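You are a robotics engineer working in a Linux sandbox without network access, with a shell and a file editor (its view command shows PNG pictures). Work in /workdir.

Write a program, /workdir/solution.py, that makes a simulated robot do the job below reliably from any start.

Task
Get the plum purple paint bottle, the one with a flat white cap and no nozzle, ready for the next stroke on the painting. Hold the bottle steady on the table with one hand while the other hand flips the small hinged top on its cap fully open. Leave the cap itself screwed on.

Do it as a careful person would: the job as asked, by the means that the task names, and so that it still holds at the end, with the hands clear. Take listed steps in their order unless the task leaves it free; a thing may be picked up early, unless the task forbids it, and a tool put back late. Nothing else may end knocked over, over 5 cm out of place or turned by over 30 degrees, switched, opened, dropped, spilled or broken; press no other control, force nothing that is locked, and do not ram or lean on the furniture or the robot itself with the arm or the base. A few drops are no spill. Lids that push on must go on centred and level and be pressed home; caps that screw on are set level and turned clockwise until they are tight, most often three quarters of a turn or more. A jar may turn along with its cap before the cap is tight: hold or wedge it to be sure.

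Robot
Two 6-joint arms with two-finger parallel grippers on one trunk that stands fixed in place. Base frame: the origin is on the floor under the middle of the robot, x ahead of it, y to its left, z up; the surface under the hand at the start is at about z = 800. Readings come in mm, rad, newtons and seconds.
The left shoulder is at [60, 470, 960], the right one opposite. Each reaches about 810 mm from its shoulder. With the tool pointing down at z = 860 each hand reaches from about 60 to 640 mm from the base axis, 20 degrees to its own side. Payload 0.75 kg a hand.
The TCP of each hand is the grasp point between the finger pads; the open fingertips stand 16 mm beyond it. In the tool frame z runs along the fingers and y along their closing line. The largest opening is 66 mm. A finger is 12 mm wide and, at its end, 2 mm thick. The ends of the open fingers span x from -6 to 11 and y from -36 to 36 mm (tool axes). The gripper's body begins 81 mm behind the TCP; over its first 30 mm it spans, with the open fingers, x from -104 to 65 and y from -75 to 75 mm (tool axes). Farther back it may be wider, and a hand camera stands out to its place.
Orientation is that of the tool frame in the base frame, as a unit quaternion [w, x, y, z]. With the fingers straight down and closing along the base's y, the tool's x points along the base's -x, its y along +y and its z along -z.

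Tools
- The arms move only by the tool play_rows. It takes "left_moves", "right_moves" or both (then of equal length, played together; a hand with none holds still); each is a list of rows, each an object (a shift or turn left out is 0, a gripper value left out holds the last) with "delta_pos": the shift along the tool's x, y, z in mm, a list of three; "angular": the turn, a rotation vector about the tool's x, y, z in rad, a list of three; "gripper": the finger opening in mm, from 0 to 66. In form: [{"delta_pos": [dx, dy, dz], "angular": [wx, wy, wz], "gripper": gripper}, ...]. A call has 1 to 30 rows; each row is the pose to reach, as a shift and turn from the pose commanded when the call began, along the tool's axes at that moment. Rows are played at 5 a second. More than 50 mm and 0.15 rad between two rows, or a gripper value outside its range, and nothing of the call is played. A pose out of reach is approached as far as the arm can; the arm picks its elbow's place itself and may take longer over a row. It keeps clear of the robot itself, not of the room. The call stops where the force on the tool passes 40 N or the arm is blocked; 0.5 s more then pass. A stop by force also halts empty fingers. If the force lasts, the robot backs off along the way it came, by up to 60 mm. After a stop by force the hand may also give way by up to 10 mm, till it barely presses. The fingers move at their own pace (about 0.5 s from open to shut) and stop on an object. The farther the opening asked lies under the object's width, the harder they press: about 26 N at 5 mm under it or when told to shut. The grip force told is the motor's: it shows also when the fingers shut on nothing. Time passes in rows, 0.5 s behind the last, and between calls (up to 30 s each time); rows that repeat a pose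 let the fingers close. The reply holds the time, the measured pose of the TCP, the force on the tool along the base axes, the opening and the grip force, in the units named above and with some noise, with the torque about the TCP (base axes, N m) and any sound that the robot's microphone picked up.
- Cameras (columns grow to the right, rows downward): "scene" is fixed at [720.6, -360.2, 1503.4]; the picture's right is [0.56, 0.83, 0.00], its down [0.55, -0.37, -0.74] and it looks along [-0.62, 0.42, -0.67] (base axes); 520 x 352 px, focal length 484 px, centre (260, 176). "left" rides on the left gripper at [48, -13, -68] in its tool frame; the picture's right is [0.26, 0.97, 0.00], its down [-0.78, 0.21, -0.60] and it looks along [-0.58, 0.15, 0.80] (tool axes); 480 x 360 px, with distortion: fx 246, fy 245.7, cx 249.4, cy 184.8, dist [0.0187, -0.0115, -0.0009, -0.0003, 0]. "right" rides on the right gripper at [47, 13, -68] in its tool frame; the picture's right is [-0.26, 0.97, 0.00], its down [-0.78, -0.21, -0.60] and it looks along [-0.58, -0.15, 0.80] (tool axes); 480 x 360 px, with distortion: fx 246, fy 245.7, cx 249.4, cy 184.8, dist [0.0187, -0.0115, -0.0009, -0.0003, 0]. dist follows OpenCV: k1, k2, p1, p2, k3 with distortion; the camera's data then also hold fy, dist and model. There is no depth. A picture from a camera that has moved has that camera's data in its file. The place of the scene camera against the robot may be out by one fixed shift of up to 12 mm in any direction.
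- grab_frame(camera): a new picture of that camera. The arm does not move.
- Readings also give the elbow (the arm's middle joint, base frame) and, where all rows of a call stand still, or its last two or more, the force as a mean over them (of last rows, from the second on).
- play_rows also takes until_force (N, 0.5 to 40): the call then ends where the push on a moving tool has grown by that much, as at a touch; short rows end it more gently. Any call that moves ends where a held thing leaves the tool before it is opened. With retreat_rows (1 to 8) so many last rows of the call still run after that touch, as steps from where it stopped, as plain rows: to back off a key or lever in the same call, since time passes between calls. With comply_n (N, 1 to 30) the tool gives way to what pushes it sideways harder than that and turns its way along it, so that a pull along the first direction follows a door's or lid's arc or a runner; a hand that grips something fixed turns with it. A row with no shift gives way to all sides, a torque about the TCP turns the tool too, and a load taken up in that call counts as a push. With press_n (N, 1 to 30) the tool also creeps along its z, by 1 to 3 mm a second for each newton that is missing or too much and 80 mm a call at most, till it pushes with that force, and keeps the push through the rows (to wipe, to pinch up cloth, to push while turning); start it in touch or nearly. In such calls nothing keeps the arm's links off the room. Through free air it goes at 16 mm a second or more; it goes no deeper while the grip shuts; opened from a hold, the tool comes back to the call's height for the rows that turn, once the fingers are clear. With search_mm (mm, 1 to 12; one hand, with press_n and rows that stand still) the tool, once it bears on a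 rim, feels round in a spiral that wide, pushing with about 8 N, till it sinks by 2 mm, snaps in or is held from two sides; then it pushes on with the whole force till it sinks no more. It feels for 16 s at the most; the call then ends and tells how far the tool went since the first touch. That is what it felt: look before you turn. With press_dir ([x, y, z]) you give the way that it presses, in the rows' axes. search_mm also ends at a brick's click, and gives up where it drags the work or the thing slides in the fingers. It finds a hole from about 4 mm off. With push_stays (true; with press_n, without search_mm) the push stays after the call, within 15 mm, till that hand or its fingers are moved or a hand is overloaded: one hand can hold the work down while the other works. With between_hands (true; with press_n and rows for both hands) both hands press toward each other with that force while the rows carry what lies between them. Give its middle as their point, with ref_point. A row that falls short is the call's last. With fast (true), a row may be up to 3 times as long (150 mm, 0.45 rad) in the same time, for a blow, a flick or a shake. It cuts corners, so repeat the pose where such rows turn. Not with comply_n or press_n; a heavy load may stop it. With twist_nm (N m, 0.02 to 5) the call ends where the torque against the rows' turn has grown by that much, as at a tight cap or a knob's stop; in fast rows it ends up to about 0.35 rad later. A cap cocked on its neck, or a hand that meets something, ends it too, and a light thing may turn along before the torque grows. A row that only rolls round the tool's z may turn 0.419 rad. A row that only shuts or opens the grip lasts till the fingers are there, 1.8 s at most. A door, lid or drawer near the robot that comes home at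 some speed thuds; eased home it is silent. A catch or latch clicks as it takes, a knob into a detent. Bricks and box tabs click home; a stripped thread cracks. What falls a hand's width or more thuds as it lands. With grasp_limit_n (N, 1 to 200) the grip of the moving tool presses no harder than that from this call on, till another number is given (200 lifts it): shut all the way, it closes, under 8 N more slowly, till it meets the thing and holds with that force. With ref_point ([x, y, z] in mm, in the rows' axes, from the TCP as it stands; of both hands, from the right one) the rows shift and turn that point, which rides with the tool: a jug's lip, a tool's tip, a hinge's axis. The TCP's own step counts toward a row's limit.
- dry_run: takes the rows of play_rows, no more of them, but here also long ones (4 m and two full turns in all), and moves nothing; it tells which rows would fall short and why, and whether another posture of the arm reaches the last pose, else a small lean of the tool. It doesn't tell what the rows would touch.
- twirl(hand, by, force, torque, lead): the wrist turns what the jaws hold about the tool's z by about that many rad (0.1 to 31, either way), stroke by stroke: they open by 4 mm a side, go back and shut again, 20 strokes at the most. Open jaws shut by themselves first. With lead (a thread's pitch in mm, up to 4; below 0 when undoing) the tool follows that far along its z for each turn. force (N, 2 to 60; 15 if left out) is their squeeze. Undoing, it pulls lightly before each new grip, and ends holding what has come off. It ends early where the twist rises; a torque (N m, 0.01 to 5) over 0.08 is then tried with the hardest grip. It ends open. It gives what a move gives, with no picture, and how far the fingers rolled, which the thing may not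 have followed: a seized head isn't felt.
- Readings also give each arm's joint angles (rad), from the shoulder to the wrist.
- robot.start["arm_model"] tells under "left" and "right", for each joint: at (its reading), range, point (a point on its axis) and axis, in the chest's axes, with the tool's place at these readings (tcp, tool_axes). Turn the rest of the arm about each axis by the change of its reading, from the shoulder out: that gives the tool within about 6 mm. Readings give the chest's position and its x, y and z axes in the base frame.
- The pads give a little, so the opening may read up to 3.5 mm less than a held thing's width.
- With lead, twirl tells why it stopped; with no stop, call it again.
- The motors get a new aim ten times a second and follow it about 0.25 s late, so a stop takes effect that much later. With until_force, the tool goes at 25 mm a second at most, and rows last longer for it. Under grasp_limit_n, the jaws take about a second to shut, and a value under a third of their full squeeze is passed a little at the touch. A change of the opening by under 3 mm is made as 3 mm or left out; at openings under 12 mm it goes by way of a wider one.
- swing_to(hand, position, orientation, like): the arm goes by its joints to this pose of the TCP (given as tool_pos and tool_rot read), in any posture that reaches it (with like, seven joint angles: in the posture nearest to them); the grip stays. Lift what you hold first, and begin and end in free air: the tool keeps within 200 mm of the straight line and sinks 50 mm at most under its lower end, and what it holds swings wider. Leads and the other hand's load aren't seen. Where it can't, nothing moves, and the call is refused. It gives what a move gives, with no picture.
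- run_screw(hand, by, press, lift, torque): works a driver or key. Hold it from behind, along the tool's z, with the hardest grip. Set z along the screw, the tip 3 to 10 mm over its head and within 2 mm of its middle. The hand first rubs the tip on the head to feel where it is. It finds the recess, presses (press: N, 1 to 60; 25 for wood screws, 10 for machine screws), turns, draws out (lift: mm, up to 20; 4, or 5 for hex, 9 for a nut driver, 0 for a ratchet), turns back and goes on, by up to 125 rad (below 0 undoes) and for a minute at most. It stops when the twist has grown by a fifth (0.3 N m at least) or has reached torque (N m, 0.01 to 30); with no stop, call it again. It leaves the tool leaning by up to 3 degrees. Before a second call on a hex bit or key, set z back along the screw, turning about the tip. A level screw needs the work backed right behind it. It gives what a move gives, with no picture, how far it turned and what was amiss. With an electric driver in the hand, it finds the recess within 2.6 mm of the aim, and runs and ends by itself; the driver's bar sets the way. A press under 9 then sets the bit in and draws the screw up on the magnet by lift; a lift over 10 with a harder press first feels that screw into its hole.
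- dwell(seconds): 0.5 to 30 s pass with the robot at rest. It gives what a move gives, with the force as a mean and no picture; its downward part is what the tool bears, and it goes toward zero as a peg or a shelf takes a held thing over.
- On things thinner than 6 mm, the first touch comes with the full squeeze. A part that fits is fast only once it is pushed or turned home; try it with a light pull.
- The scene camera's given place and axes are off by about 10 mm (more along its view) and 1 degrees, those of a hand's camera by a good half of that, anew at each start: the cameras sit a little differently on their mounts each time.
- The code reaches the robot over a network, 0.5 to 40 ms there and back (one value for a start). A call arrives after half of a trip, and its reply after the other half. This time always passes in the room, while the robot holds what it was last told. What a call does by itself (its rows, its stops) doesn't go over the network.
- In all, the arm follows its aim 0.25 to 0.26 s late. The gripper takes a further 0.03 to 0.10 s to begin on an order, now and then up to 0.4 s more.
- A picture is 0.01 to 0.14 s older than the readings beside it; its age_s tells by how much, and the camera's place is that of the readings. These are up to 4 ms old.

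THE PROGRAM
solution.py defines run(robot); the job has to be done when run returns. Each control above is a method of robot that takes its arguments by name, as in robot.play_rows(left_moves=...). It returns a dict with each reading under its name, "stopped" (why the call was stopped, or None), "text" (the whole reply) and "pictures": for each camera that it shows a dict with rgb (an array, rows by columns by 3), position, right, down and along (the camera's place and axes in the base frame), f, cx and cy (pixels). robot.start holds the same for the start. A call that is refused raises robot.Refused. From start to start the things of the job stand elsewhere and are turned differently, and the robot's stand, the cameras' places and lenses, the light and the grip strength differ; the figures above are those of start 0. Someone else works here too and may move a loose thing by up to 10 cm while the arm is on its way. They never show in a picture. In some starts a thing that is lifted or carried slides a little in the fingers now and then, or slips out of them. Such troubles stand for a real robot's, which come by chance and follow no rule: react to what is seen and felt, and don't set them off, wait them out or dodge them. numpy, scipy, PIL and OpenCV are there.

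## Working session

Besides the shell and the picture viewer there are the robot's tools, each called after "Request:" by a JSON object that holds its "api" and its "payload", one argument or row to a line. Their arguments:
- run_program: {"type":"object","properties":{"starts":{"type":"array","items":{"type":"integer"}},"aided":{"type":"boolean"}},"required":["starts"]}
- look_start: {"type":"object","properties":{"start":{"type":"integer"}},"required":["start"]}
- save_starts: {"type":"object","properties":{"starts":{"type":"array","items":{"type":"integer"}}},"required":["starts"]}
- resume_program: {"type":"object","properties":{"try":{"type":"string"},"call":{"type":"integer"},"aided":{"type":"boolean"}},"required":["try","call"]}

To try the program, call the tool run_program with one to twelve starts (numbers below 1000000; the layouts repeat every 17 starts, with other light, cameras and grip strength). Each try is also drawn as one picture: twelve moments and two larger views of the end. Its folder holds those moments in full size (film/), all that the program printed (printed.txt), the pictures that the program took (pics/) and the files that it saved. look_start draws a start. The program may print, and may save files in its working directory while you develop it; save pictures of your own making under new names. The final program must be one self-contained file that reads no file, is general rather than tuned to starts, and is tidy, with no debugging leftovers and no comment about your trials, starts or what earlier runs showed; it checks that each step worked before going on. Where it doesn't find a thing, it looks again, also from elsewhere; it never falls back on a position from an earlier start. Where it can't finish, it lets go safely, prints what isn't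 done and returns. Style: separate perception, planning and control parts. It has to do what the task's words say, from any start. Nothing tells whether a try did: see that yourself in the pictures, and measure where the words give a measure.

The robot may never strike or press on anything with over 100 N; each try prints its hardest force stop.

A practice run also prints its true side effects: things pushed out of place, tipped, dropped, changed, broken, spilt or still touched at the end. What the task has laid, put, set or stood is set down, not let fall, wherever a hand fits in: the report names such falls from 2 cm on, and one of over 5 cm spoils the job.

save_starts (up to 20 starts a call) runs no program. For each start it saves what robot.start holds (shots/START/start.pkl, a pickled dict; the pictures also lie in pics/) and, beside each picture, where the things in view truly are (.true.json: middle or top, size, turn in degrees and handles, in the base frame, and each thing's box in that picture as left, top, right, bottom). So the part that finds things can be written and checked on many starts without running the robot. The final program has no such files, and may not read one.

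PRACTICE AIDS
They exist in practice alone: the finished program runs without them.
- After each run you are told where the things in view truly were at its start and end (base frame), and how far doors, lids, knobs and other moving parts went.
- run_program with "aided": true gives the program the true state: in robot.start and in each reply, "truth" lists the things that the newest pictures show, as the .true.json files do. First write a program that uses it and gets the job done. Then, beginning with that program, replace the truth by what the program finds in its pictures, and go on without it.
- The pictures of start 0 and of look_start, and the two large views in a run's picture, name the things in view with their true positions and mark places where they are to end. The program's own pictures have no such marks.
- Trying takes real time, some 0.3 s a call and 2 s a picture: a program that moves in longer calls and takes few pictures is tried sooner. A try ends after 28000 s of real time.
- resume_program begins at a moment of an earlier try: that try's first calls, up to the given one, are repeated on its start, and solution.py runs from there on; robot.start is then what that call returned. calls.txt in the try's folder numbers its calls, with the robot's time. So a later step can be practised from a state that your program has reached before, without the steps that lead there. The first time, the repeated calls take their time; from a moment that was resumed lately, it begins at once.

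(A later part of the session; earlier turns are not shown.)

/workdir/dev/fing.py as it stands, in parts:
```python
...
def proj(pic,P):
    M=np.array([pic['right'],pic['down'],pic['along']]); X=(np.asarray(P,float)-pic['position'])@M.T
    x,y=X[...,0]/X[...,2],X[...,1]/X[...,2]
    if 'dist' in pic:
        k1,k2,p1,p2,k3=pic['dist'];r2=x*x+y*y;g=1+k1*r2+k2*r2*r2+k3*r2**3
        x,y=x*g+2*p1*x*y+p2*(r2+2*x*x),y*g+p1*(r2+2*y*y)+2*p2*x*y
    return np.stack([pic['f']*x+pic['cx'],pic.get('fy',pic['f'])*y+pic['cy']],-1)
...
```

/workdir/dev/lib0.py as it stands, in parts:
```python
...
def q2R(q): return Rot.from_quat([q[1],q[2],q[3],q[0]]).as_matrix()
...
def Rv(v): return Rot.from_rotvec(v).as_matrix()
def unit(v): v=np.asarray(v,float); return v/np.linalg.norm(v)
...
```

View /workdir/dev/m.png

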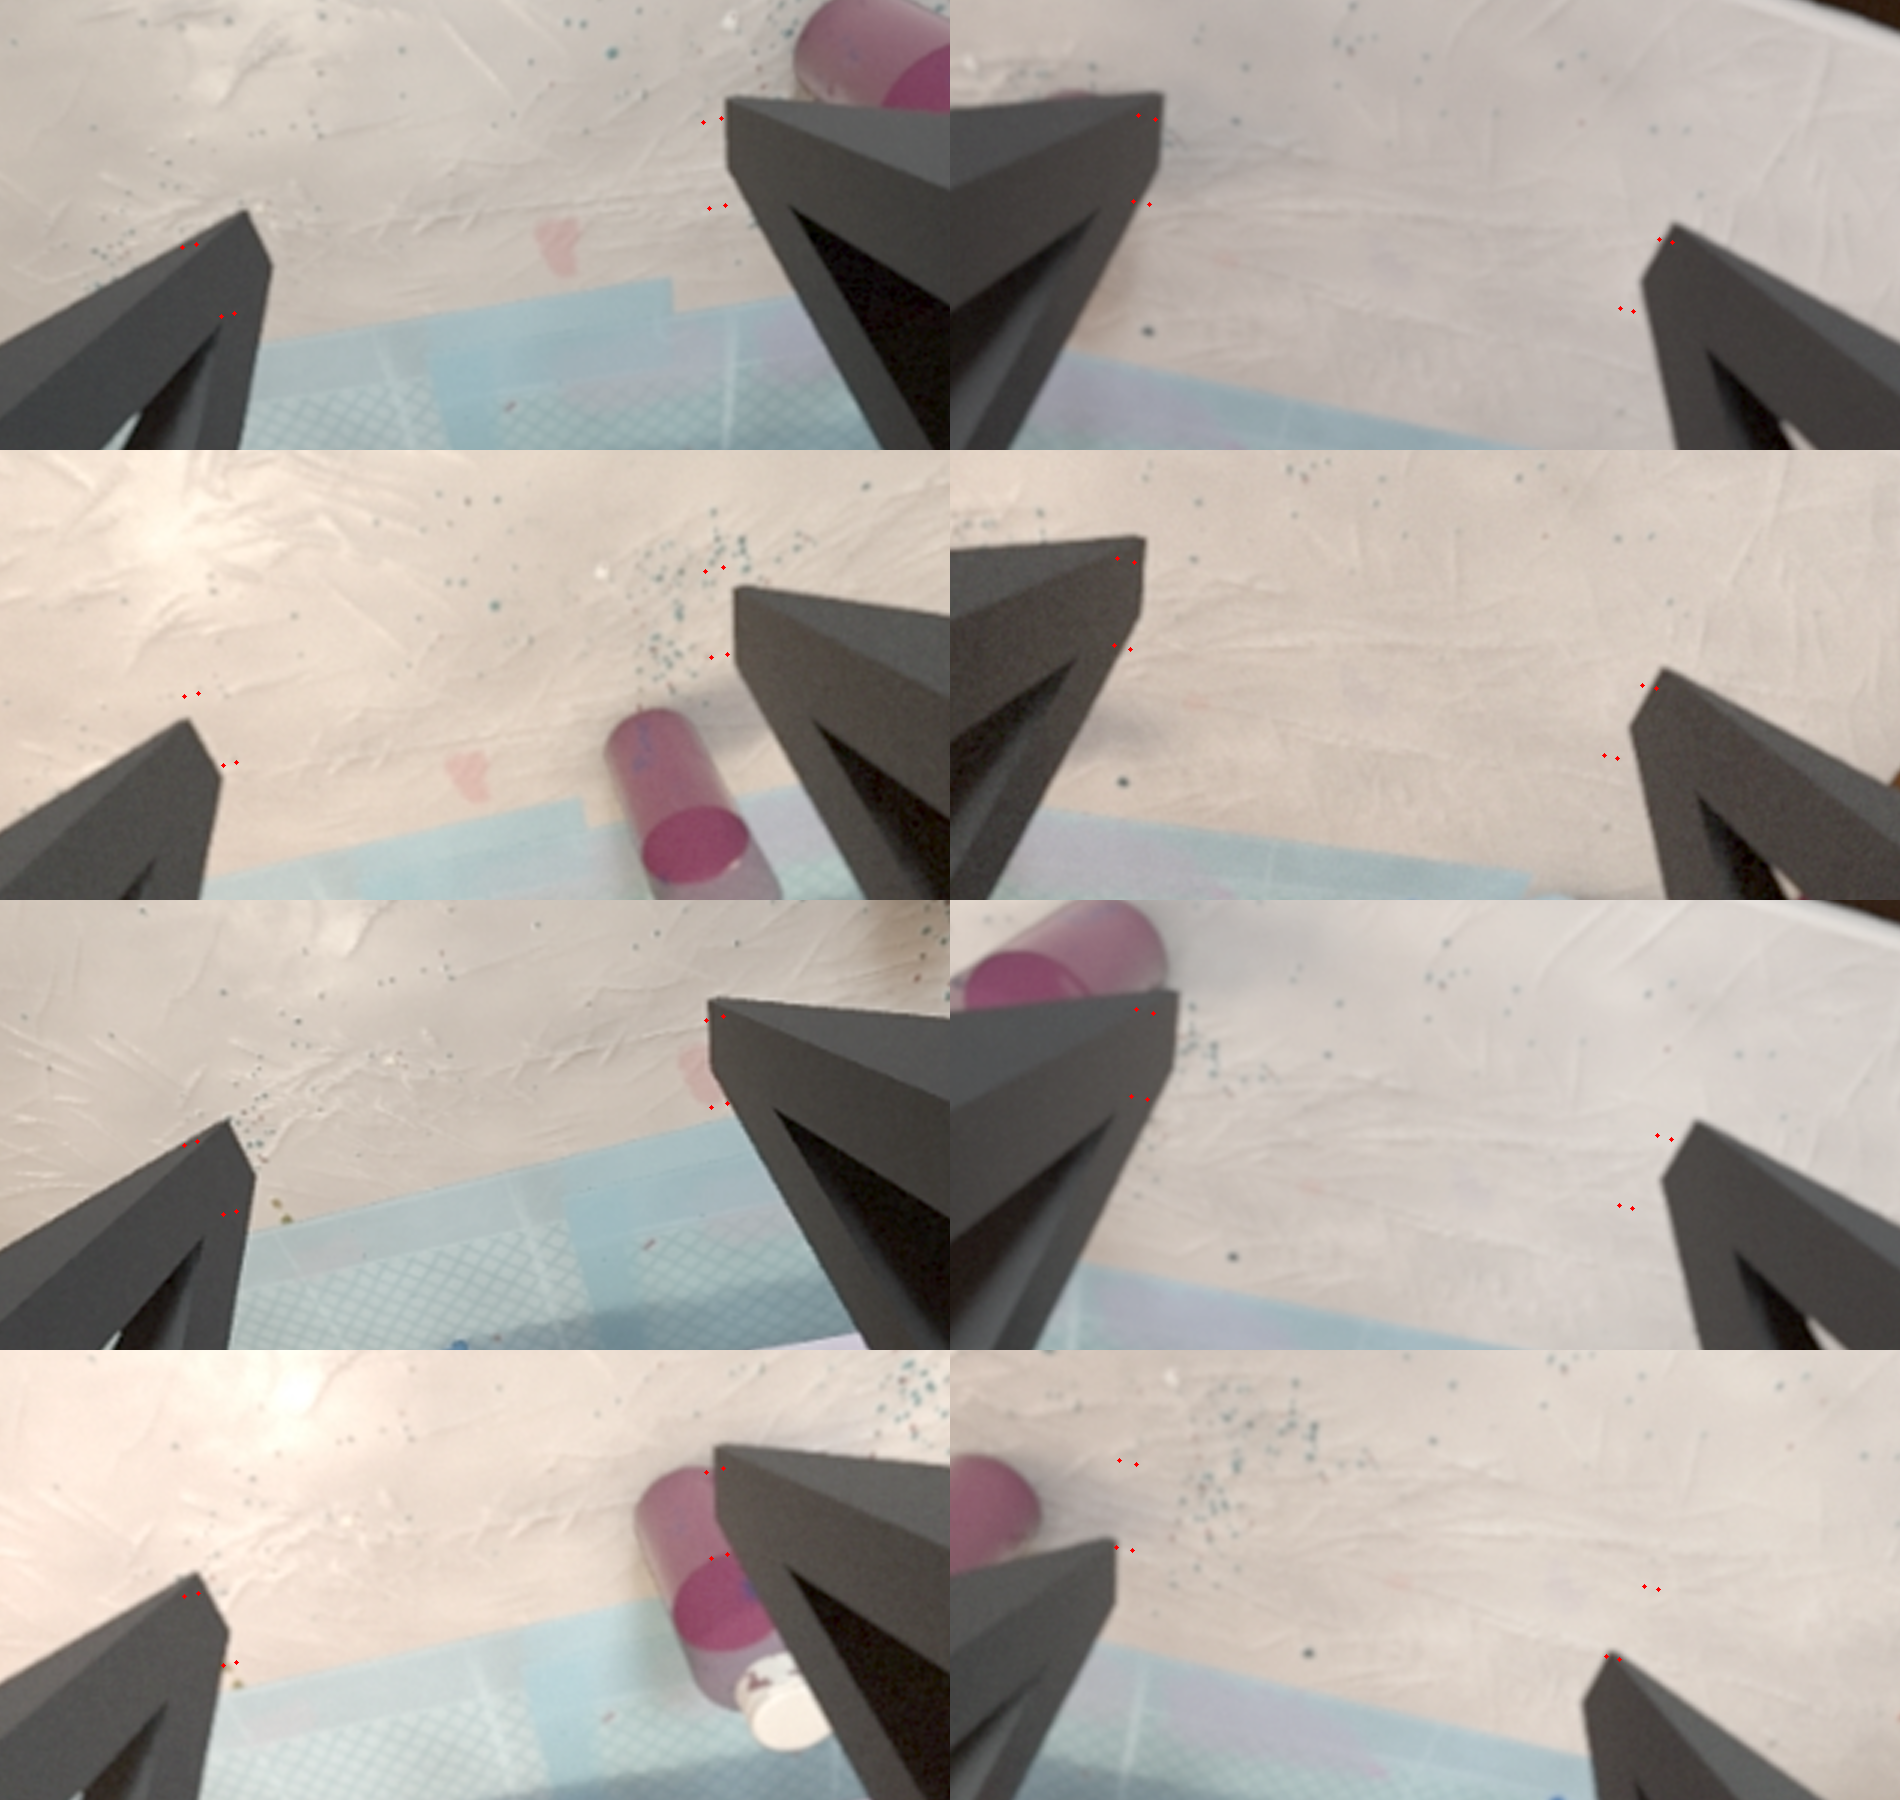

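```bash
cd /workdir; cat > dev/fing2.py <<'E'
import sys; sys.path.insert(0,'dev')
from lib0 import *
from fing import proj
from scipy.optimize import least_squares
from scipy.ndimage import map_coordinates,gaussian_filter
np.set_printoptions(precision=3,suppress=True,linewidth=200)
D=[]
for s in range(17):
    st=pickle.load(open(f'shots/{s}/start.pkl','rb'))
    for h in ['right','left']:
        pic=dict(st['pictures'][h]);p=np.array(st[h+'_tool_pos']);R=q2R(st[h+'_tool_rot'])
        pic['position']=R.T@(pic['position']-p)
        for k in('right','down','along'):pic[k]=R.T@pic[k]
        pic['g']=gaussian_filter(np.sqrt(pic['rgb'].astype(float).mean(2)+4),0.8);pic['h']=h
        D.append(pic)
for h in ['right','left']:
    print(h,[np.mean([d[k] for d in D if d['h']==h],0) for k in('position','right','down','along')])
def cam(pic,e):
    c=dict(pic);c['position']=pic['position']+e[:3];R=Rv(np.radians(e[3:]))
    for k in('right','down','along'):c[k]=R@pic[k]
    return c
def lines(m,s):
    xa,xb,ka,kb,t0,kt,ky=m;g=33
    A=np.array([xa,s*g,16]);B=np.array([xb,s*g,16]);Ao=A+[0,s*t0,0]
    return [(A+(B-A)*.2,A+(B-A)*.8,6),(B+np.array([-kb,s*ky,-1])*2,B+np.array([-kb,s*ky,-1])*45,20),(Ao+np.array([ka,s*kt,-1])*2,Ao+np.array([ka,s*kt,-1])*30,20)]
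def pts(m):
    P=[];T=[];I=[]
    for s in(-1,1):
        for a,b,n in lines(m,s):
            P+=list(np.linspace(a,b,n));T+=[unit(b-a)]*n;I+=[[2,s*33,0]]*n
    return np.array(P),np.array(T),np.array(I)
def normals(c,m):
    P,T,I=pts(m);u=proj(c,P);t=proj(c,P+T)-u;n=np.c_[-t[:,1],t[:,0]];n/=np.linalg.norm(n,axis=1)[:,None]
    n*=np.sign(((u-proj(c,I))*n).sum(1))[:,None];return u,n
def search(g,u,n,L):
    o=np.arange(-L-1,L+1.01,.5);X=u[:,None]+n[:,None]*o[None,:,None]
    v=map_coordinates(g,[X[...,1],X[...,0]],order=1,mode='nearest');d=v[:,4:]-v[:,:-4];o=o[2:-2]
    k=d[:,1:-1].argmax(1)+1;i=np.arange(len(u));a,b,c=d[i,k-1],d[i,k],d[i,k+1]
    sub=np.clip(.5*(a-c)/np.minimum(a-2*b+c,-1e-6),-1,1)
    ok=(b>0.8)&(u[:,0]>3)&(u[:,0]<476)&(u[:,1]<356)
    return u+n*(o[k]+.5*sub)[:,None],ok
m=np.array([7.5,-2.5,.3,.3,1.,.25,0]);E=np.zeros((len(D),6))
sig=np.array([3.5]*3+[.35]*3)
for it,L in enumerate([40,25,12,6,3,2]):
    M=[]
    for d,e in zip(D,E):
        u,n=normals(cam(d,e),m);t,ok=search(d['g'],u,n,L);M.append((t,n,ok))
    def f(x):
        m=x[:7];E=x[7:].reshape(-1,6);P=pts(m)[0];r=[]
        for d,e,(t,n,ok) in zip(D,E,M):
            q=((proj(cam(d,e),P)-t)*n).sum(1)*ok/(0.25*L); r+=[np.sign(q)*np.sqrt(np.log1p(q*q))*.5,e/sig]
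        return np.concatenate(r)
    from scipy.sparse import lil_matrix
    N=92+6;S=lil_matrix((N*len(D),7+6*len(D)));S[:,:7]=1
    for i in range(len(D)):S[i*N:(i+1)*N,7+6*i:13+6*i]=1
    x=least_squares(f,np.r_[m,E.ravel()],jac_sparsity=S,x_scale='jac',max_nfev=25).x;m=x[:7];E=x[7:].reshape(-1,6)
    res=np.concatenate([(((proj(cam(d,e),pts(m)[0])-t)*n).sum(1))[ok] for d,e,(t,n,ok) in zip(D,E,M)])
    print(L,m,np.median(np.abs(res)))
print(E);print(E[::2].mean(0),E[1::2].mean(0),E.std(0))
L=[]
for d,e in list(zip(D,E))[:4]:
    im=cv2.resize((255*(d['rgb'][...,::-1]/255.)**0.6).astype('uint8'),None,fx=2,fy=2,interpolation=cv2.INTER_CUBIC)
    for u in proj(cam(d,e),pts(m)[0]):cv2.circle(im,tuple(((u+.5)*2).astype(int)),1,(0,0,255),-1)
    L.append(im[150:])
cv2.imwrite('dev/m.png',np.vstack([np.hstack(L[i:i+2]) for i in range(0,4,2)]))
E
time python3 dev/fing2.py
```

```text
right [array([ 47.557,  12.591, -67.735]), array([-0.256,  0.967,  0.   ]), array([-0.776, -0.205, -0.597]), array([-0.577, -0.153,  0.803])]
left [array([ 47.513, -12.664, -68.202]), array([ 0.256,  0.967, -0.   ]), array([-0.776,  0.206, -0.597]), array([-0.577,  0.153,  0.802])]
40 [ 6.436 -2.438  0.217  0.335  4.256  0.38   0.072] 1.5300373278196622
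25 [ 7.131 -2.979  0.21   0.32   0.734  0.404  0.077] 0.8121882943349481
12 [ 6.838 -3.029  0.204  0.341  1.551  0.424  0.088] 0.3415892680453765
6 [ 6.63  -3.11   0.204  0.348  2.007  0.425  0.092] 0.17985934595027953
3 [ 6.521 -3.102  0.205  0.352  2.282  0.423  0.094] 0.11822685600342042
2 [ 6.506 -3.082  0.206  0.352  2.349  0.421  0.094] 0.09395780795298117
[[  1.585  -4.111  -8.471   0.526   0.211  -0.421]
 [ -2.275  -0.575  -0.334   0.248   0.014  -0.314]
 [  0.102  -1.352   6.745  -0.312   0.134   0.141]
 [ -2.605  -1.565   0.171  -0.193   0.056  -0.091]
 [  1.839  -2.691  -7.119  -0.468  -0.051   0.141]
 [ -2.613  -3.313   1.345  -0.161  -0.312   0.042]
 [ -1.229  -1.525  -0.574  -0.276  -0.332  -0.022]
 [ 10.083   1.347   2.381   0.09    0.168  -0.002]
 [-10.942  -1.869   6.688   0.272  -0.129  -0.375]
 [  4.675   1.621   5.044   0.301   0.198  -0.397]
 [ -7.054  -3.465  -2.581  -0.054  -0.075  -0.015]
 [  0.683   2.796   3.906  -0.25    0.03   -0.46 ]
 [ -4.175  -2.954  10.357  -0.07    0.059  -0.288]
 [ -2.327   1.011  -1.168  -0.015  -0.058   0.048]
 [  2.165  -0.387  -4.475   0.166   0.123   0.089]
 [ -0.162  -1.889   5.425  -0.178   0.269   0.462]
 [ -4.714   1.094   0.264  -0.236   0.002   0.306]
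 [  1.804   1.546   1.367  -0.003  -0.116   0.585]
 [  0.081  -2.268   2.103   0.161   0.095  -0.135]
 [  2.539  -2.444  -3.536   0.001  -0.062   0.234]
 [  1.136  -1.98   -7.696   0.349  -0.25   -0.583]
 [ -1.754  -1.152  -2.489   0.224   0.02    0.15 ]
 [  4.828  -0.709   0.508   0.075  -0.036   0.492]
 [ -6.124   3.611  -3.717   0.     -0.118   0.186]
 [ -0.065   1.94   13.159   0.222   0.211  -0.209]
 [  2.047   0.275  -5.11   -0.179  -0.257  -0.153]
 [ -2.207   5.321   5.486   0.008  -0.044  -0.578]
 [ 13.342  -4.855  -3.023   0.147   0.248  -0.145]
 [  3.662   6.162  -5.631  -0.178   0.105   0.15 ]
 [ -3.01   -0.07   -2.022   0.05   -0.051  -0.032]
 [-10.653   1.718   5.047   0.359  -0.163  -0.022]
 [  4.42   -6.213   1.743   0.448   0.066  -0.883]
 [  3.969  -0.671   2.552  -0.184   0.257  -0.062]
 [  3.136  -4.302 -14.731   0.007  -0.216   0.187]]
[-1.275 -0.456  0.962  0.021  0.007 -0.082] [ 1.286 -0.834 -0.868  0.031 -0.007 -0.034] [4.888 2.749 5.559 0.232 0.162 0.318]
real	0m3.819s
user	0m3.819s
sys	0m0.152s
```

View /workdir/dev/m.png

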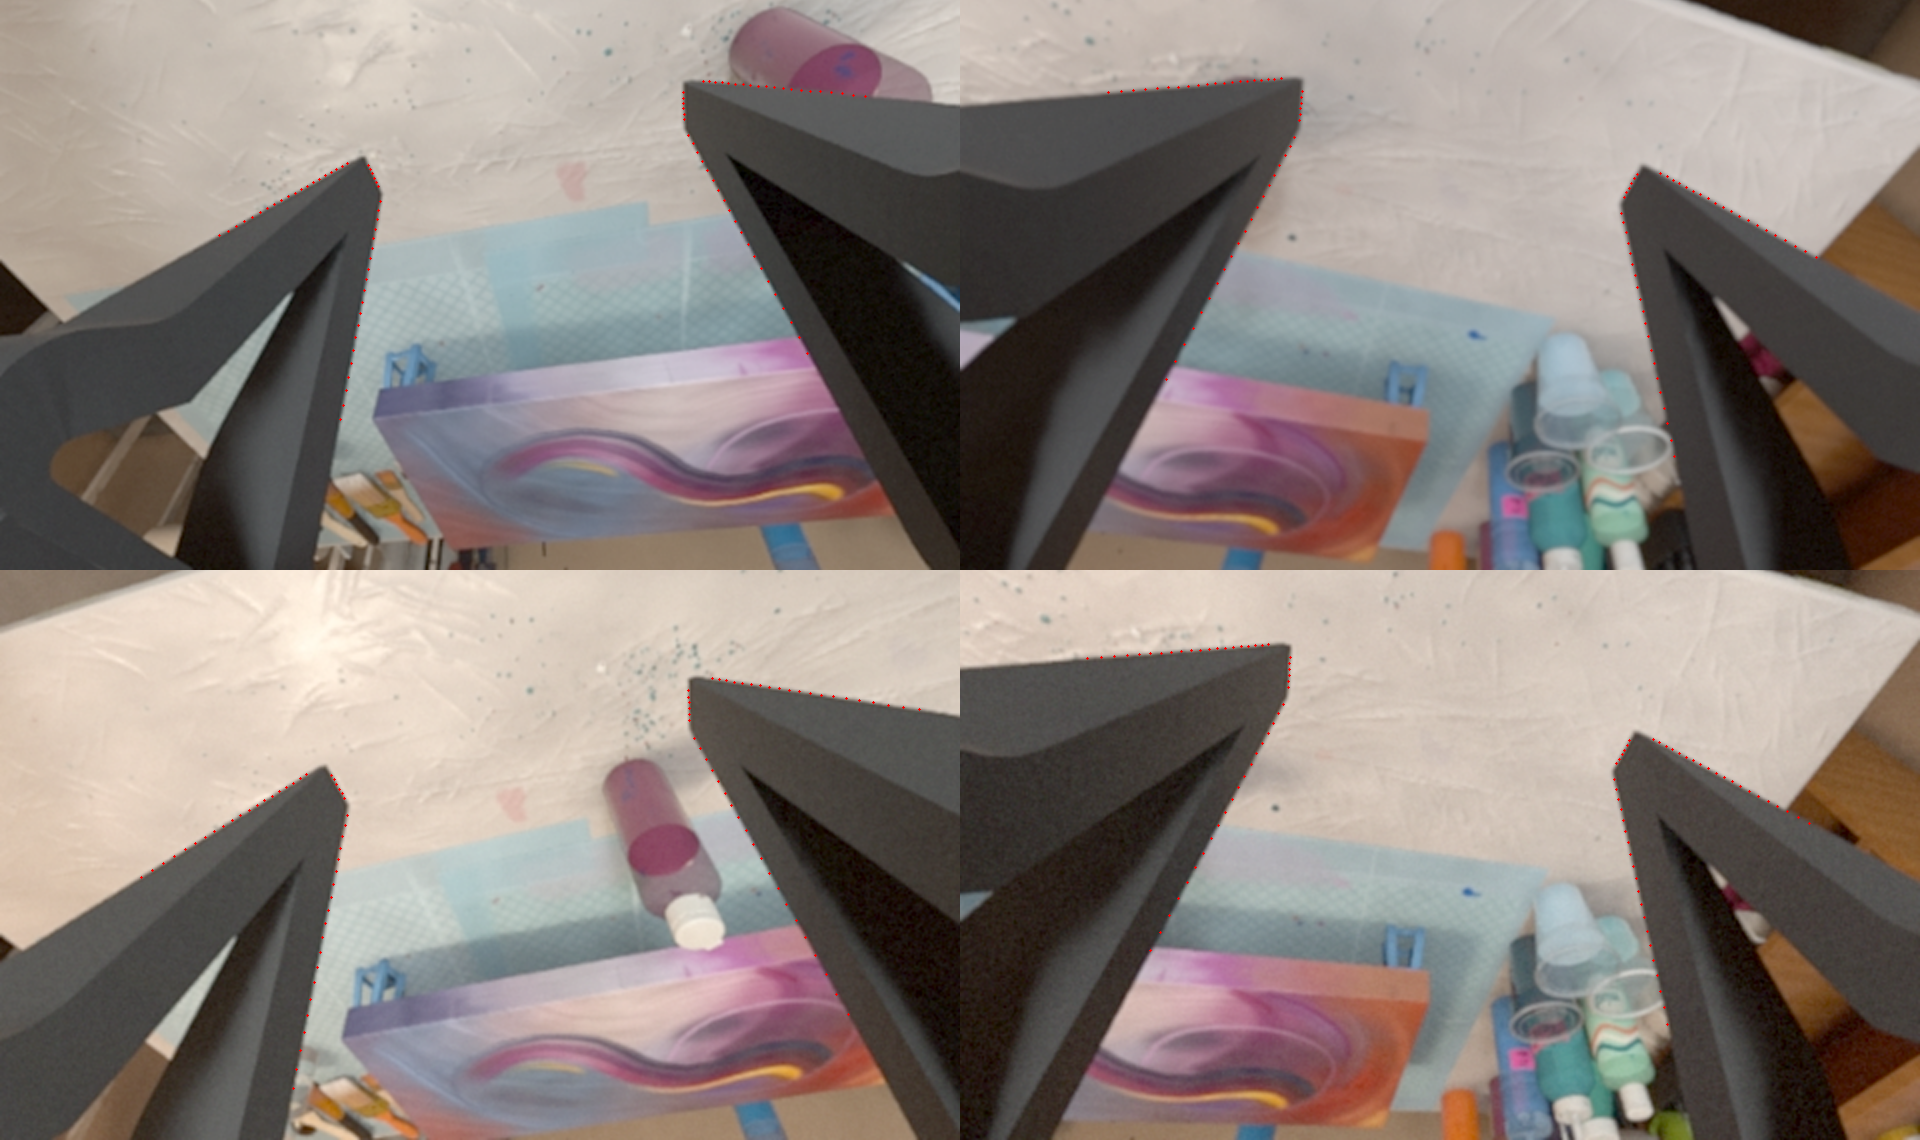

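```bash
cd /workdir; mkdir -p src; cat > src/p1_base.py <<'E'
"""Hold the plum paint bottle with one hand and flip its hinged top open with the other.

Units are mm, N and rad, except headings, pitches, rolls and lid angles, which are in degrees.
"""
import cv2
import numpy as np
from scipy.ndimage import gaussian_filter, map_coordinates
from scipy.optimize import least_squares
from scipy.spatial.transform import Rotation

HANDS = ("left", "right")
UP = np.array([0.0, 0.0, 1.0])
TABLE_Z = 800.0
OPEN_GAP = 66.0


# ======================================================================================
# Geometry
# ======================================================================================

def unit(v):
    v = np.asarray(v, float)
    return v / np.linalg.norm(v, axis=-1, keepdims=True)


def wrap(degrees):
    return (degrees + 180.0) % 360.0 - 180.0


def level_dir(heading):
    a = np.radians(heading)
    return np.stack([np.cos(a), np.sin(a), np.zeros_like(a)], axis=-1)


def heading_of(v):
    return float(np.degrees(np.arctan2(v[1], v[0])))


def turn(rotvec):
    return cv2.Rodrigues(np.asarray(rotvec, float))[0]


def rotvec_of(matrix):
    return Rotation.from_matrix(matrix).as_rotvec()


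def matrix_of(quaternion):
    return Rotation.from_quat(np.roll(quaternion, -1)).as_matrix()


def quaternion_of(matrix):
    return np.roll(Rotation.from_matrix(matrix).as_quat(), 1).tolist()


def tool_axes(heading, pitch, roll):
    """Fingers along heading, pitch below level; at roll 0 the hand's camera is underneath."""
    ahead, p = level_dir(heading), np.radians(pitch)
    z = ahead * np.cos(p) - UP * np.sin(p)
    x = -ahead * np.sin(p) - UP * np.cos(p)
    return np.column_stack([x, np.cross(z, x), z]) @ turn([0.0, 0.0, np.radians(roll)])


class Kinematics:
    """One arm: waist, shoulder, (unused), elbow and a spherical wrist."""

    def __init__(self, model, chest_position, chest_axes):
        chest = np.array(chest_axes, float)
        self.limits = np.array(model["range"], float)
        self.points = chest_position + np.array(model["point"]) @ chest
        self.axes = np.array(model["axis"]) @ chest
        self.axes /= np.maximum(np.linalg.norm(self.axes, axis=1, keepdims=True), 1e-9)
        self.tcp = chest_position + np.array(model["tcp"]) @ chest
        self.tool = Rotation.from_matrix((np.array(model["tool_axes"]) @ chest).T).as_matrix()
        self.tcp, self.tool, self.points, self.axes = self.chain(-np.array(model["at"]))
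        self.shoulder = self.points[1]

    def chain(self, q):
        """TCP, tool axes, joint points and joint axes at the joint angles q."""
        rot, shift, points, axes = np.eye(3), np.zeros(3), [], []
        for point, axis, angle in zip(self.points, self.axes, q):
            points.append(rot @ point + shift)
            axes.append(rot @ axis)
            rot = rot @ turn(axis * angle)
            shift = points[-1] - rot @ point
        return rot @ self.tcp + shift, rot @ self.tool, np.array(points), np.array(axes)

    def forward(self, q):
        return self.chain(q)[:2]

    def jacobian(self, q):
        """Shift of the TCP (mm) per radian of each joint, 3 x 7."""
        tcp, _, points, axes = self.chain(q)
        return np.cross(axes, tcp - points).T

    def solutions(self, position, axes, margin=0.0):
        """Joint angles for a pose that keep the margin (rad) from every joint's end."""
        upper, fore = self.points[3] - self.shoulder, self.points[5] - self.points[3]
        wrist = position + axes @ self.tool.T @ (self.points[5] - self.tcp) - self.shoulder
        a, b, d = np.linalg.norm(upper), np.linalg.norm(fore), np.linalg.norm(wrist)
        if d >= a + b:
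            return []
        slope = np.arctan2(np.hypot(wrist[0], wrist[1]), wrist[2])
        waist = np.arctan2(wrist[1], wrist[0]) * self.axes[0, 2]
        shoulder = slope - np.arccos((a * a + d * d - b * b) / (2 * a * d)) - np.arctan2(upper[0], upper[2])
        elbow = (slope + np.arccos((b * b + d * d - a * a) / (2 * b * d))
                 - np.arctan2(fore[0], fore[2]) - shoulder)
        arm = turn(self.axes[0] * waist) @ turn(self.axes[1] * (shoulder + elbow))
        basis = np.column_stack([np.cross(self.axes[5], self.axes[4]), self.axes[5], self.axes[4]])
        m = basis.T @ arm.T @ axes @ self.tool.T @ basis
        found = []
        for s in (1.0, -1.0):
            q = np.array([waist, shoulder, 0.0, elbow, np.arctan2(s * m[1, 2], s * m[0, 2]),
                          s * np.arctan2(np.hypot(m[0, 2], m[1, 2]), m[2, 2]),
                          np.arctan2(s * m[2, 1], -s * m[2, 0])])
            room = np.minimum(q - self.limits[:, 0], self.limits[:, 1] - q)
            if np.delete(room, 2).min() >= margin:
                found.append(q)
        return found

    def inverse(self, position, axes, near):
        """The joint angles for a pose that lie next to `near`, or the nearest reachable ones."""
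        q = np.array(near, float)
        for _ in range(60):
            tcp, tool, points, joint_axes = self.chain(q)
            error = np.r_[position - tcp, 200.0 * rotvec_of(axes @ tool.T)]
            if np.linalg.norm(error) < 0.02:
                break
            jac = np.vstack([np.cross(joint_axes, tcp - points).T, 200.0 * joint_axes.T])
            step = jac.T @ np.linalg.solve(jac @ jac.T + 100.0 * np.eye(6), error)
            q = np.clip(q + step * min(1.0, 0.3 / np.abs(step).max()), *self.limits.T)
        return q

E
cat > src/p4_control.py <<'E'

# ======================================================================================
# Control
# ======================================================================================

class Arm:
    """Moves one arm, leading each joint by the lag that its friction and weight cause."""

    LAG_BACK = np.array([-3.0, -38.0, 0.0, -12.0, -4.0, -9.0, -4.0]) / 1000
    LAG_FORTH = np.array([3.0, -5.0, 0.0, 1.0, 4.0, 8.0, 4.0]) / 1000
    STILL = np.array([0.7, 0.7, 1.0, 0.9, 4.0, 2.0, 6.0]) / 1000

    def __init__(self, link, hand):
        start = link.robot.start
        self.link, self.hand = link, hand
        self.kin = Kinematics(start["arm_model"][hand], np.array(start["chest position"]), start["chest axes"])
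        self.lag = np.array([self.LAG_BACK, self.LAG_FORTH])
        self.aim = None

    def read(self, name):
        return np.array(self.link.state[f"{self.hand}_{name}"], float)

    @property
    def joints(self):
        return self.kin.inverse(*self.pose, self.read("joint angles"))

    @property
    def pose(self):
        return self.read("tool_pos"), matrix_of(self.read("tool_rot"))

    def swing(self, joints):
        """Go by the joints through free air."""
        aim = np.clip(joints + self.lag.mean(axis=0), *self.kin.limits.T)
        position, axes = self.kin.forward(aim)
        self.link.call("swing_to", hand=self.hand, position=position.tolist(),
                       orientation=quaternion_of(axes), like=aim.tolist())
        self.aim = aim

    def play(self, aims, gap=None, **options):
        """Play a list of joint aims as one call; tells why it stopped, if it did."""
        origin, axes = self.kin.forward(self.aim)
        rows = []
        for aim in aims:
            position, tool = self.kin.forward(aim)
            rows.append({"delta_pos": (axes.T @ (position - origin)).tolist(),
                         "angular": rotvec_of(axes.T @ tool).tolist()})
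            if gap is not None:
                rows[-1]["gripper"] = float(gap)
        reply = self.link.call("play_rows", **{f"{self.hand}_moves": rows}, **options)
        self.aim = np.array(aims[-1])
        return reply["stopped"]

    def move(self, position, axes, step=25.0, learn=True, **options):
        """Take the TCP along a straight line to a pose."""
        start, tool = self.pose
        swivel = rotvec_of(tool.T @ axes)
        count = int(max(np.linalg.norm(position - start) / step, np.linalg.norm(swivel) / 0.07)) + 1
        begin = at = self.joints
        aim, aims, way = self.aim.copy(), [], np.zeros(7, int)
        for share in np.arange(1, count + 1) / count:
            q = self.kin.inverse(start + share * (position - start), tool @ turn(share * swivel), at)
            moving = np.abs(q - at) > self.STILL
            way = np.where(moving, q > at, way)
            aim = np.where(moving, q + self.lag[way, np.arange(7)], aim)
            at = np.where(moving, q, at)
            aims.append(np.clip(aim, *self.kin.limits.T))
        aims = self.spaced(aims)
        for first in range(0, len(aims), 30):
            stopped = self.play(aims[first:first + 30], **options)
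            if stopped:
                return stopped
        if learn:
            now = self.joints
            for j in np.flatnonzero(np.abs(at - begin) > 3 * self.STILL):
                self.lag[way[j], j] += 0.5 * np.clip(self.aim[j] - now[j] - self.lag[way[j], j], -0.015, 0.015)
        return None

    def spaced(self, aims):
        """Put in rows wherever a step would be too long for the robot."""
        rows, last = [], self.aim
        for aim in aims:
            (p0, r0), (p1, r1) = self.kin.forward(last), self.kin.forward(aim)
            count = int(max(np.linalg.norm(p1 - p0) / 45.0, np.linalg.norm(rotvec_of(r0.T @ r1)) / 0.13)) + 1
            rows += [last + (aim - last) * k / count for k in range(1, count + 1)]
            last = aim
        return rows

    def settle(self, position, axes, within=1.5, tries=3, step=25.0):
        """Move to a pose and correct what is left over."""
        for _ in range(tries):
            stopped = self.move(position, axes, step)
            if stopped or np.linalg.norm(self.pose[0] - position) < within:
                return stopped
        return None

    def grip(self, gap, rows=2, **options):
        return self.play([self.aim] * rows, gap, **options)


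class Link:
    """The robot and its latest readings."""

    def __init__(self, robot):
        self.robot = robot
        self.state = robot.start

    def call(self, name, **arguments):
        reply = getattr(self.robot, name)(**arguments)
        if "left_tool_pos" in reply:
            self.state = reply
        return reply

    def picture(self, camera):
        return self.call("grab_frame", camera=camera)["pictures"][camera]

E
cat > dev/dbg.py <<'E'

import pickle
np.set_printoptions(precision=1,suppress=True,linewidth=220)
LOG=[]
_call=Link.call
def _logged(self,name,**a):
    r=_call(self,name,**a); LOG.append((name,a,r)); return r
Link.call=_logged
def savelog(robot): pickle.dump((robot.start,LOG),open('log.pkl','wb'))
def truth(r,name):
    t=[t for t in r.get('truth',[]) if t['name']==name]
    return t[0] if t else None
def rep(a,tag='',target=None):
    r=a.link.state;h=a.hand;lid=truth(r,'plum flip top');b=truth(r,'plum paint bottle')
    print(len(LOG),tag,h[0],np.array(r[h+'_tool_pos']),'err',None if target is None else a.pose[0]-target,'F',r[h+'_ft_force'],'gap',r[h+'_finger_gap'],r[h+'_grip_force'],'lag',(a.aim-a.joints)*1000,r['stopped'] or '',lid and lid['now'],b and (b['centre'],b['yaw'],b['tilt']))
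E
cat > dev/reach.py <<'E'
exec(open('src/p1_base.py').read())
import pickle,json
np.set_printoptions(precision=2,suppress=True,linewidth=220)
st=pickle.load(open('shots/0/start.pkl','rb'))
K={h:Kinematics(st['arm_model'][h],np.array(st['chest position']),st['chest axes']) for h in HANDS}
for h in HANDS:
    k=K[h];print(k.points,k.axes,k.tcp,k.tool)
    q=np.array([.7,.3,0,1.8,.5,-.8,1.2]);print(k.solutions(*k.forward(q)))
for s in range(17):
    t=[t for t in json.load(open(f'shots/{s}/pics/000_scene.true.json'))['things'] if t['name']=='plum flip top'][0]
    c=np.array(t['centre']);tab=heading_of(np.array(t['handles'][0])-c)
    out=[]
    for h in HANDS:
        k=K[h];rad=heading_of(c-k.shoulder);best=[]
        for off in range(-80,81,5):
            a=rad+off;R=tool_axes(a,0,90 if h=='right' else -90)
            p=c+level_dir(tab)*30-level_dir(a)*8+UP*25
            S=k.solutions(p,R,0.12)
            if S and S[0][3]>0.6: best.append((abs(wrap(tab+180-a)),off,round(a)))
        out.append((h,round(np.linalg.norm((c-k.shoulder)[:2])),round(rad),np.array(min(best)),(best[0][1],best[-1][1])))
    print(s,c,round(tab),out)
E
python3 dev/reach.py
```

```text
[[  60.    469.9   912.1 ]
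 [  60.    469.9   960.2 ]
 [  60.    469.9   960.2 ]
 [ 119.58  469.91 1260.25]
 [ 119.61  469.95 1460.16]
 [ 119.59  469.95 1560.17]
 [ 119.62  469.85 1664.88]] [[ 0.  0. -1.]
 [-0.  1.  0.]
 [ 0.  0.  0.]
 [-0.  1. -0.]
 [ 0.  0. -1.]
 [-0.  1.  0.]
 [ 0.  0. -1.]] [ 119.47  469.84 1759.89] [[ 1.  0. -0.]
 [-0.  1. -0.]
 [ 0.  0.  1.]]
[array([ 0.7 ,  0.3 ,  0.  ,  1.8 , -2.64,  0.8 , -1.94]), array([ 0.7,  0.3,  0. ,  1.8,  0.5, -0.8,  1.2])]
[[  60.   -470.1   912.2 ]
 [  60.   -470.1   960.2 ]
 [  60.   -470.1   960.2 ]
 [ 119.57 -470.08 1260.24]
 [ 119.56 -470.11 1460.24]
 [ 119.6  -470.13 1560.23]
 [ 119.6  -470.1  1664.93]] [[ 0.  0.  1.]
 [-0.  1.  0.]
 [ 0.  0.  0.]
 [-0.  1. -0.]
 [-0. -0.  1.]
 [-0.  1. -0.]
 [-0.  0.  1.]] [ 119.57 -470.15 1759.94] [[ 1. -0. -0.]
 [ 0.  1.  0.]
 [ 0. -0.  1.]]
[array([ 0.7 ,  0.3 ,  0.  ,  1.8 , -2.64,  0.8 , -1.94]), array([ 0.7,  0.3,  0. ,  1.8,  0.5, -0.8,  1.2])]
0 [435. -69. 967.] -142 [('left', 657, -55, array([38.32, 55.  ,  0.  ]), (-60, 55)), ('right', 549, 47, array([  1.23, -10.  ,  37.  ]), (-80, 80))]
1 [ 529. -114.  967.] 31 [('left', 749, -51, array([ 67.81, -30.  , -81.  ]), (-30, 35)), ('right', 589, 37, array([103.76,  70.  , 107.  ]), (-70, 70))]
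2 [378. -60. 967.] 10 [('left', 618, -59, array([  45.96,  -65.  , -124.  ]), (-65, 70)), ('right', 519, 52, array([ 57.8,  80. , 132. ]), (-80, 80))]
3 [ 457. -113.  967.] -167 [('left', 705, -56, array([ 23.98,  45.  , -11.  ]), (-50, 45)), ('right', 534, 42, array([  1.27, -30.  ,  12.  ]), (-80, 80))]
4 [408. -25. 967.] -10 [('left', 605, -55, array([  70.12,  -65.  , -120.  ]), (-65, 70)), ('right', 565, 52, array([ 43.01,  75.  , 127.  ]), (-80, 75))]
5 [459.  74. 967.] -114 [('left', 562, -45, array([31.15, 80.  , 35.  ]), (-80, 80)), ('right', 675, 54, array([ 2.38, 15.  , 69.  ]), (-65, 60))]
6 [478.   5. 967.] -21 [('left', 625, -48, array([  92.52,  -60.  , -108.  ]), (-60, 60)), ('right', 633, 49, array([ 50.79,  60.  , 109.  ]), (-65, 60))]
7 [510.  17. 967.] 24 [('left', 638, -45, array([  51.19,  -60.  , -105.  ]), (-60, 65)), ('right', 663, 47, array([106.36,  50.  ,  97.  ]), (-50, 50))]
8 [488. -69. 967.] 24 [('left', 688, -52, array([ 59.83, -45.  , -97.  ]), (-45, 50)), ('right', 587, 43, array([ 90.49,  70.  , 113.  ]), (-70, 70))]
9 [561.  20. 967.] 142 [('left', 673, -42, array([  1.23,   5.  , -37.  ]), (-65, 65)), ('right', 701, 44, array([ 37.53, -45.  ,  -1.  ]), (-45, 50))]
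10 [436. -73. 967.] -56 [('left', 660, -55, array([128.98,  50.  ,  -5.  ]), (-50, 50)), ('right', 547, 47, array([  2.13,  75.  , 122.  ]), (-80, 80))]
11 [326. -19. 967.] -103 [('left', 557, -61, array([63.21, 75.  , 14.  ]), (-80, 75)), ('right', 524, 59, array([ 2.29, 15.  , 74.  ]), (-80, 80))]
12 [438.  38. 967.] 149 [('left', 574, -49, array([  2.16,  20.  , -29.  ]), (-80, 80)), ('right', 633, 53, array([ 19.32, -65.  , -12.  ]), (-65, 70))]
13 [414. -93. 967.] 28 [('left', 665, -58, array([  39.09,  -55.  , -113.  ]), (-55, 60)), ('right', 517, 47, array([ 81.26,  80.  , 127.  ]), (-80, 80))]
14 [ 358. -127.  967.] 177 [('left', 667, -63, array([ 0.1, 60. , -3. ]), (-65, 60)), ('right', 454, 49, array([  2.39, -50.  ,  -1.  ]), (-80, 80))]
15 [444. -74. 967.] -177 [('left', 666, -55, array([ 1.86, 60.  ,  5.  ]), (-65, 60)), ('right', 552, 46, array([  2.48, -45.  ,   1.  ]), (-80, 80))]
16 [428. -26. 967.] -111 [('left', 618, -53, array([57.87, 65.  , 12.  ]), (-70, 65)), ('right', 577, 50, array([ 0.91, 20.  , 70.  ]), (-80, 80))]
```

```bash
cd /workdir; cat > src/p3_plan.py <<'E'

# ======================================================================================
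# Planning
# ======================================================================================

# Balls (x, y, z, radius) that cover the open gripper, in the tool frame.
HAND_BALLS = np.array([
    [2, -35, 8, 8], [2, 35, 8, 8], [0, -41, -12, 13], [0, 41, -12, 13], [0, -47, -38, 21], [0, 47, -38, 21],
    [0, -48, -68, 26], [0, 48, -68, 26], [0, -48, -105, 38], [0, 48, -105, 38], [0, 0, -110, 40],
    [-74, 0, -100, 38], [42, 0, -90, 28], [0, 0, -155, 45], [0, 0, -200, 45]], float)
SIDE = {"left": 1.0, "right": -1.0}
HOLD_Z = 895.0
HOLD_PITCH = 15.0
NAIL_Z = 958.0


def other(hand):
    return HANDS[1 - HANDS.index(hand)]


def arm_balls(kin, q):
    """Balls that cover the hand and the forearm, in the base frame."""
    tcp, axes, points, _ = kin.chain(q)
    hand = np.c_[tcp + HAND_BALLS[:, :3] @ axes.T, HAND_BALLS[:, 3]]
    return np.vstack([hand, np.c_[np.linspace(points[5], points[3], 7)[1:], np.full(6, 38.0)]])


def gap_between(a, b):
    return float((np.linalg.norm(a[:, None, :3] - b[None, :, :3], axis=2) - a[:, None, 3] - b[None, :, 3]).min())


def posture(kin, position, axes):
    """The most relaxed joint angles for a pose and how awkward they are; None if out of reach."""
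    best = None
    for q in kin.solutions(position, axes, margin=0.1):
        strain = (8.0 * max(0.0, 0.9 - q[3]) ** 2 + 12.0 * max(0.0, 0.45 - abs(q[5])) ** 2
                  + 0.5 * max(0.0, abs(q[4]) - 2.2) + 0.5 * max(0.0, abs(q[6]) - 2.6) + 0.02 * abs(q[4]))
        if q[3] > 0.4 and (best is None or strain < best[1]):
            best = q, strain
    return best


def flip_axes(hand, heading):
    """Level fingers, one above the other, with the camera above the lower one."""
    return tool_axes(heading, 0.0, -90.0 * SIDE[hand])


def nail_point(hand, axes, tab):
    """The spot on the rim of the lower finger's face that leads towards the cap (tool frame)."""
    towards = axes.T @ -level_dir(tab)
    skew = np.degrees(np.arctan2(towards[0], towards[2]))
    x = np.interp(skew, [-85, -65, -25, 0, 25, 65, 85], [-5.2, -3.4, -3.1, 1.7, 6.5, 6.8, 8.2])
    z = np.interp(abs(skew), [55, 65, 85], [16.0, 15.0, 10.0])
    return np.array([x, SIDE[hand] * OPEN_GAP / 2, z])


def flip_position(hand, axes, tab, nail):
    """The TCP that puts the lower finger's leading spot at `nail`."""
    return nail - axes @ nail_point(hand, axes, tab)


def plan_job(kins, spot, tab, flippers=HANDS, hold_heading=None):
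    """Choose who flips and the headings from which the two hands come: (flipper, its heading, holder's)."""
    base, out, best = np.r_[spot[:2], 0.0], level_dir(tab), None
    for hand in flippers:
        kin, mate = kins[hand], kins[other(hand)]
        holds = []
        headings = heading_of(base - mate.shoulder) + np.arange(-50, 51, 10.0)
        for heading in headings if hold_heading is None else [hold_heading]:
            found = posture(mate, base + UP * HOLD_Z, tool_axes(heading, HOLD_PITCH, 0.0))
            if found:
                swerve = wrap(heading - heading_of(base - mate.shoulder))
                holds.append((heading, arm_balls(mate, found[0]), 0.5 * found[1] + (swerve / 60.0) ** 2))
        for swerve in np.arange(-70, 71, 5.0):
            heading = heading_of(base - kin.shoulder) + swerve
            skew, axes = abs(wrap(tab + 180.0 - heading)), flip_axes(hand, heading)
            nails = [base + out * r + UP * z for r, z in ((35, NAIL_Z), (15, NAIL_Z), (15, 995), (-35, 985))]
            found = [posture(kin, flip_position(hand, axes, tab, nail), axes) for nail in nails]
            if skew > 110.0 or not all(found):
                continue
            cost = (skew / 65.0) ** 4 + (skew / 90.0) ** 2 + (swerve / 60.0) ** 2 + max(f[1] for f in found)
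            balls = np.vstack([arm_balls(kin, f[0]) for f in found])
            for held, held_balls, held_cost in holds:
                room = gap_between(balls, held_balls)
                total = cost + held_cost + (max(0.0, 35.0 - room) / 20.0) ** 2
                if room > 8.0 and (best is None or total < best[0]):
                    best = total, hand, heading, held, room, skew
    return best


def plan_top_view(kin, spot, height=150.0):
    """Joint angles that put the hand's camera straight over the cap, as nearly as the arm can."""
    base, best = np.r_[spot[:2], 0.0], None
    radial = heading_of(base - kin.shoulder)
    for pitch in (55.0, 47.0, 40.0, 33.0, 26.0, 20.0):
        for roll in (-160.0, 160.0):
            for short in (0.0, 15.0, 30.0, 50.0, 80.0):
                axes = tool_axes(radial, pitch, roll)
                position = base + UP * (970.0 + height) - level_dir(radial) * short - axes @ [47.0, 0.0, -68.0]
                found = posture(kin, position, axes)
                if found:
                    cost = found[1] + (short / 15.0) ** 2 + ((pitch - 50.0) / 20.0) ** 2 + 0.1 * (roll * kin.axes[0, 2] < 0)
                    if best is None or cost < best[0]:
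                        best = cost, found[0], pitch, short
    return best

E
cat > dev/plan_t.py <<'E'
exec(open('src/p1_base.py').read());exec(open('src/p3_plan.py').read())
import pickle,json,time
np.set_printoptions(precision=2,suppress=True,linewidth=220)
st=pickle.load(open('shots/0/start.pkl','rb'))
K={h:Kinematics(st['arm_model'][h],np.array(st['chest position']),st['chest axes']) for h in HANDS}
for s in range(17):
    t=[t for t in json.load(open(f'shots/{s}/pics/000_scene.true.json'))['things'] if t['name']=='plum flip top'][0]
    c=np.array(t['centre']);tab=heading_of(np.array(t['handles'][0])-c)
    t0=time.time();b=plan_job(K,c,tab);v=plan_top_view(K[b[1]],c)
    print(s,c,round(tab),b[1],np.array([b[0],*b[2:]]),round(time.time()-t0,2),v[1],v[2:])
E
python3 dev/plan_t.py
```

```text
0 [435. -69. 967.] -142 right [  0.14  46.93 -65.17  28.63   8.77] 0.07 [0.78 0.25 0.   1.49 0.04 0.65 2.73] (47.0, 0.0)
1 [ 529. -114.  967.] 31 left [  3.56 -76.23  87.21  23.96  72.81] 0.03 [0.87 0.88 0.   0.54 0.04 0.74 2.75] (33.0, 50.0)
2 [378. -60. 967.] 10 left [   2.03 -119.03   72.21   27.13   50.96] 0.05 [1.   0.5  0.   1.1  0.03 0.79 2.75] (47.0, 0.0)
3 [ 457. -113.  967.] -167 right [  0.4   41.97 -75.74  27.59  28.73] 0.07 [0.69 0.2  0.   1.56 0.05 0.63 2.73] (47.0, 0.0)
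4 [408. -25. 967.] -10 right [  2.22 116.98 -74.89  28.56  53.01] 0.05 [0.87 0.3  0.   1.41 0.04 0.68 2.73] (47.0, 0.0)
5 [459.  74. 967.] -114 right [  0.21  63.75 -44.78  26.67   2.62] 0.06 [0.91 0.74 0.   0.72 0.03 0.8  2.75] (40.0, 0.0)
6 [478.   5. 967.] -21 right [  2.29 103.66 -78.04  25.45  55.79] 0.04 [0.82 0.56 0.   0.99 0.03 0.83 2.75] (47.0, 0.0)
7 [510.  17. 967.] 24 left [   2.42 -100.18   87.27   28.42   56.19] 0.04 [0.76 0.59 0.   0.95 0.03 0.85 2.75] (47.0, 0.0)
8 [488. -69. 967.] 24 left [  2.57 -96.54  83.14  26.61  59.83] 0.04 [0.87 0.79 0.   0.7  0.04 0.66 2.74] (33.0, 0.0)
9 [561.  20. 967.] 142 left [  0.26 -51.92  64.37  29.58  13.77] 0.06 [0.7  0.74 0.   0.74 0.03 0.79 2.75] (40.0, 0.0)
10 [436. -73. 967.] -56 right [   2.02   81.56 -105.29   20.1    42.13] 0.05 [0.77 0.24 0.   1.5  0.04 0.65 2.73] (47.0, 0.0)
11 [326. -19. 967.] -103 right [  0.49  69.47 -41.45  23.59   7.29] 0.06 [1.   0.16 0.   1.61 0.05 0.62 2.72] (47.0, 0.0)
12 [438.  38. 967.] 149 left [  0.24 -43.81  73.35  29.1   12.84] 0.07 [0.82 0.33 0.   1.36 0.04 0.69 2.74] (47.0, 0.0)
13 [414. -93. 967.] 28 left [   1.91 -102.83   86.81   25.29   49.09] 0.05 [0.98 0.69 0.   0.83 0.03 0.75 2.75] (40.0, 0.0)
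14 [ 358. -127.  967.] 177 right [  0.66  34.02 -93.47  31.06  37.39] 0.07 [ 0.81 -0.06  0.    1.89  0.06  0.56  2.7 ] (47.0, 0.0)
15 [444. -74. 967.] -177 right [  0.6   35.89 -84.78  28.42  32.52] 0.08 [0.76 0.26 0.   1.48 0.04 0.66 2.73] (47.0, 0.0)
16 [428. -26. 967.] -111 right [  0.31  65.35 -43.42  25.93   4.09] 0.07 [0.84 0.34 0.   1.35 0.04 0.7  2.74] (47.0, 0.0)
```

```bash
cd /workdir; cat > dev/e3.py <<'E'
def run(robot):
    link=Link(robot);arms={h:Arm(link,h) for h in HANDS}
    try:
        lid=truth(robot.start,'plum flip top'); c=np.array(lid['centre']);tab=heading_of(np.array(lid['handles'][0])-c)
        base=np.r_[c[:2],0]
        _,f,fa,ha,_,_=plan_job({h:a.kin for h,a in arms.items()},c,tab)
        F,H=arms[f],arms[other(f)]
        print(f,fa,ha,tab)
        Rh=tool_axes(ha,HOLD_PITCH,0)
        p=base+UP*1050-level_dir(ha)*170
        H.swing(posture(H.kin,p,Rh)[0]);rep(H,'swing',p)
        q=plan_top_view(F.kin,c)[1]
        F.swing(q);rep(F,'top',F.kin.forward(q)[0])
        link.picture(f);link.picture('scene')
        for back,z in ((130,HOLD_Z+10),(75,HOLD_Z)):
            p=base+UP*z-level_dir(ha)*back
            for i in range(2): H.move(p,Rh);rep(H,'hold',p)
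            link.picture(H.hand)
        link.picture(f)
        Rf=flip_axes(f,fa)
        p=flip_position(f,Rf,tab,base+level_dir(tab)*55+UP*1030)
        F.swing(posture(F.kin,p,Rf)[0]);rep(F,'swing',p)
        link.picture(f)
        for r,z in ((55,975),(38,NAIL_Z+5)):
            p=flip_position(f,Rf,tab,base+level_dir(tab)*r+UP*z)
            for i in range(3): F.move(p,Rf);rep(F,'flip',p)
            link.picture(f)
        link.picture('scene')
        F.grip(30);link.picture(f)
    finally:
        savelog(robot)
E
cat src/p1_base.py src/p3_plan.py src/p4_control.py dev/dbg.py dev/e3.py > solution.py
```

```text
(no output)
```

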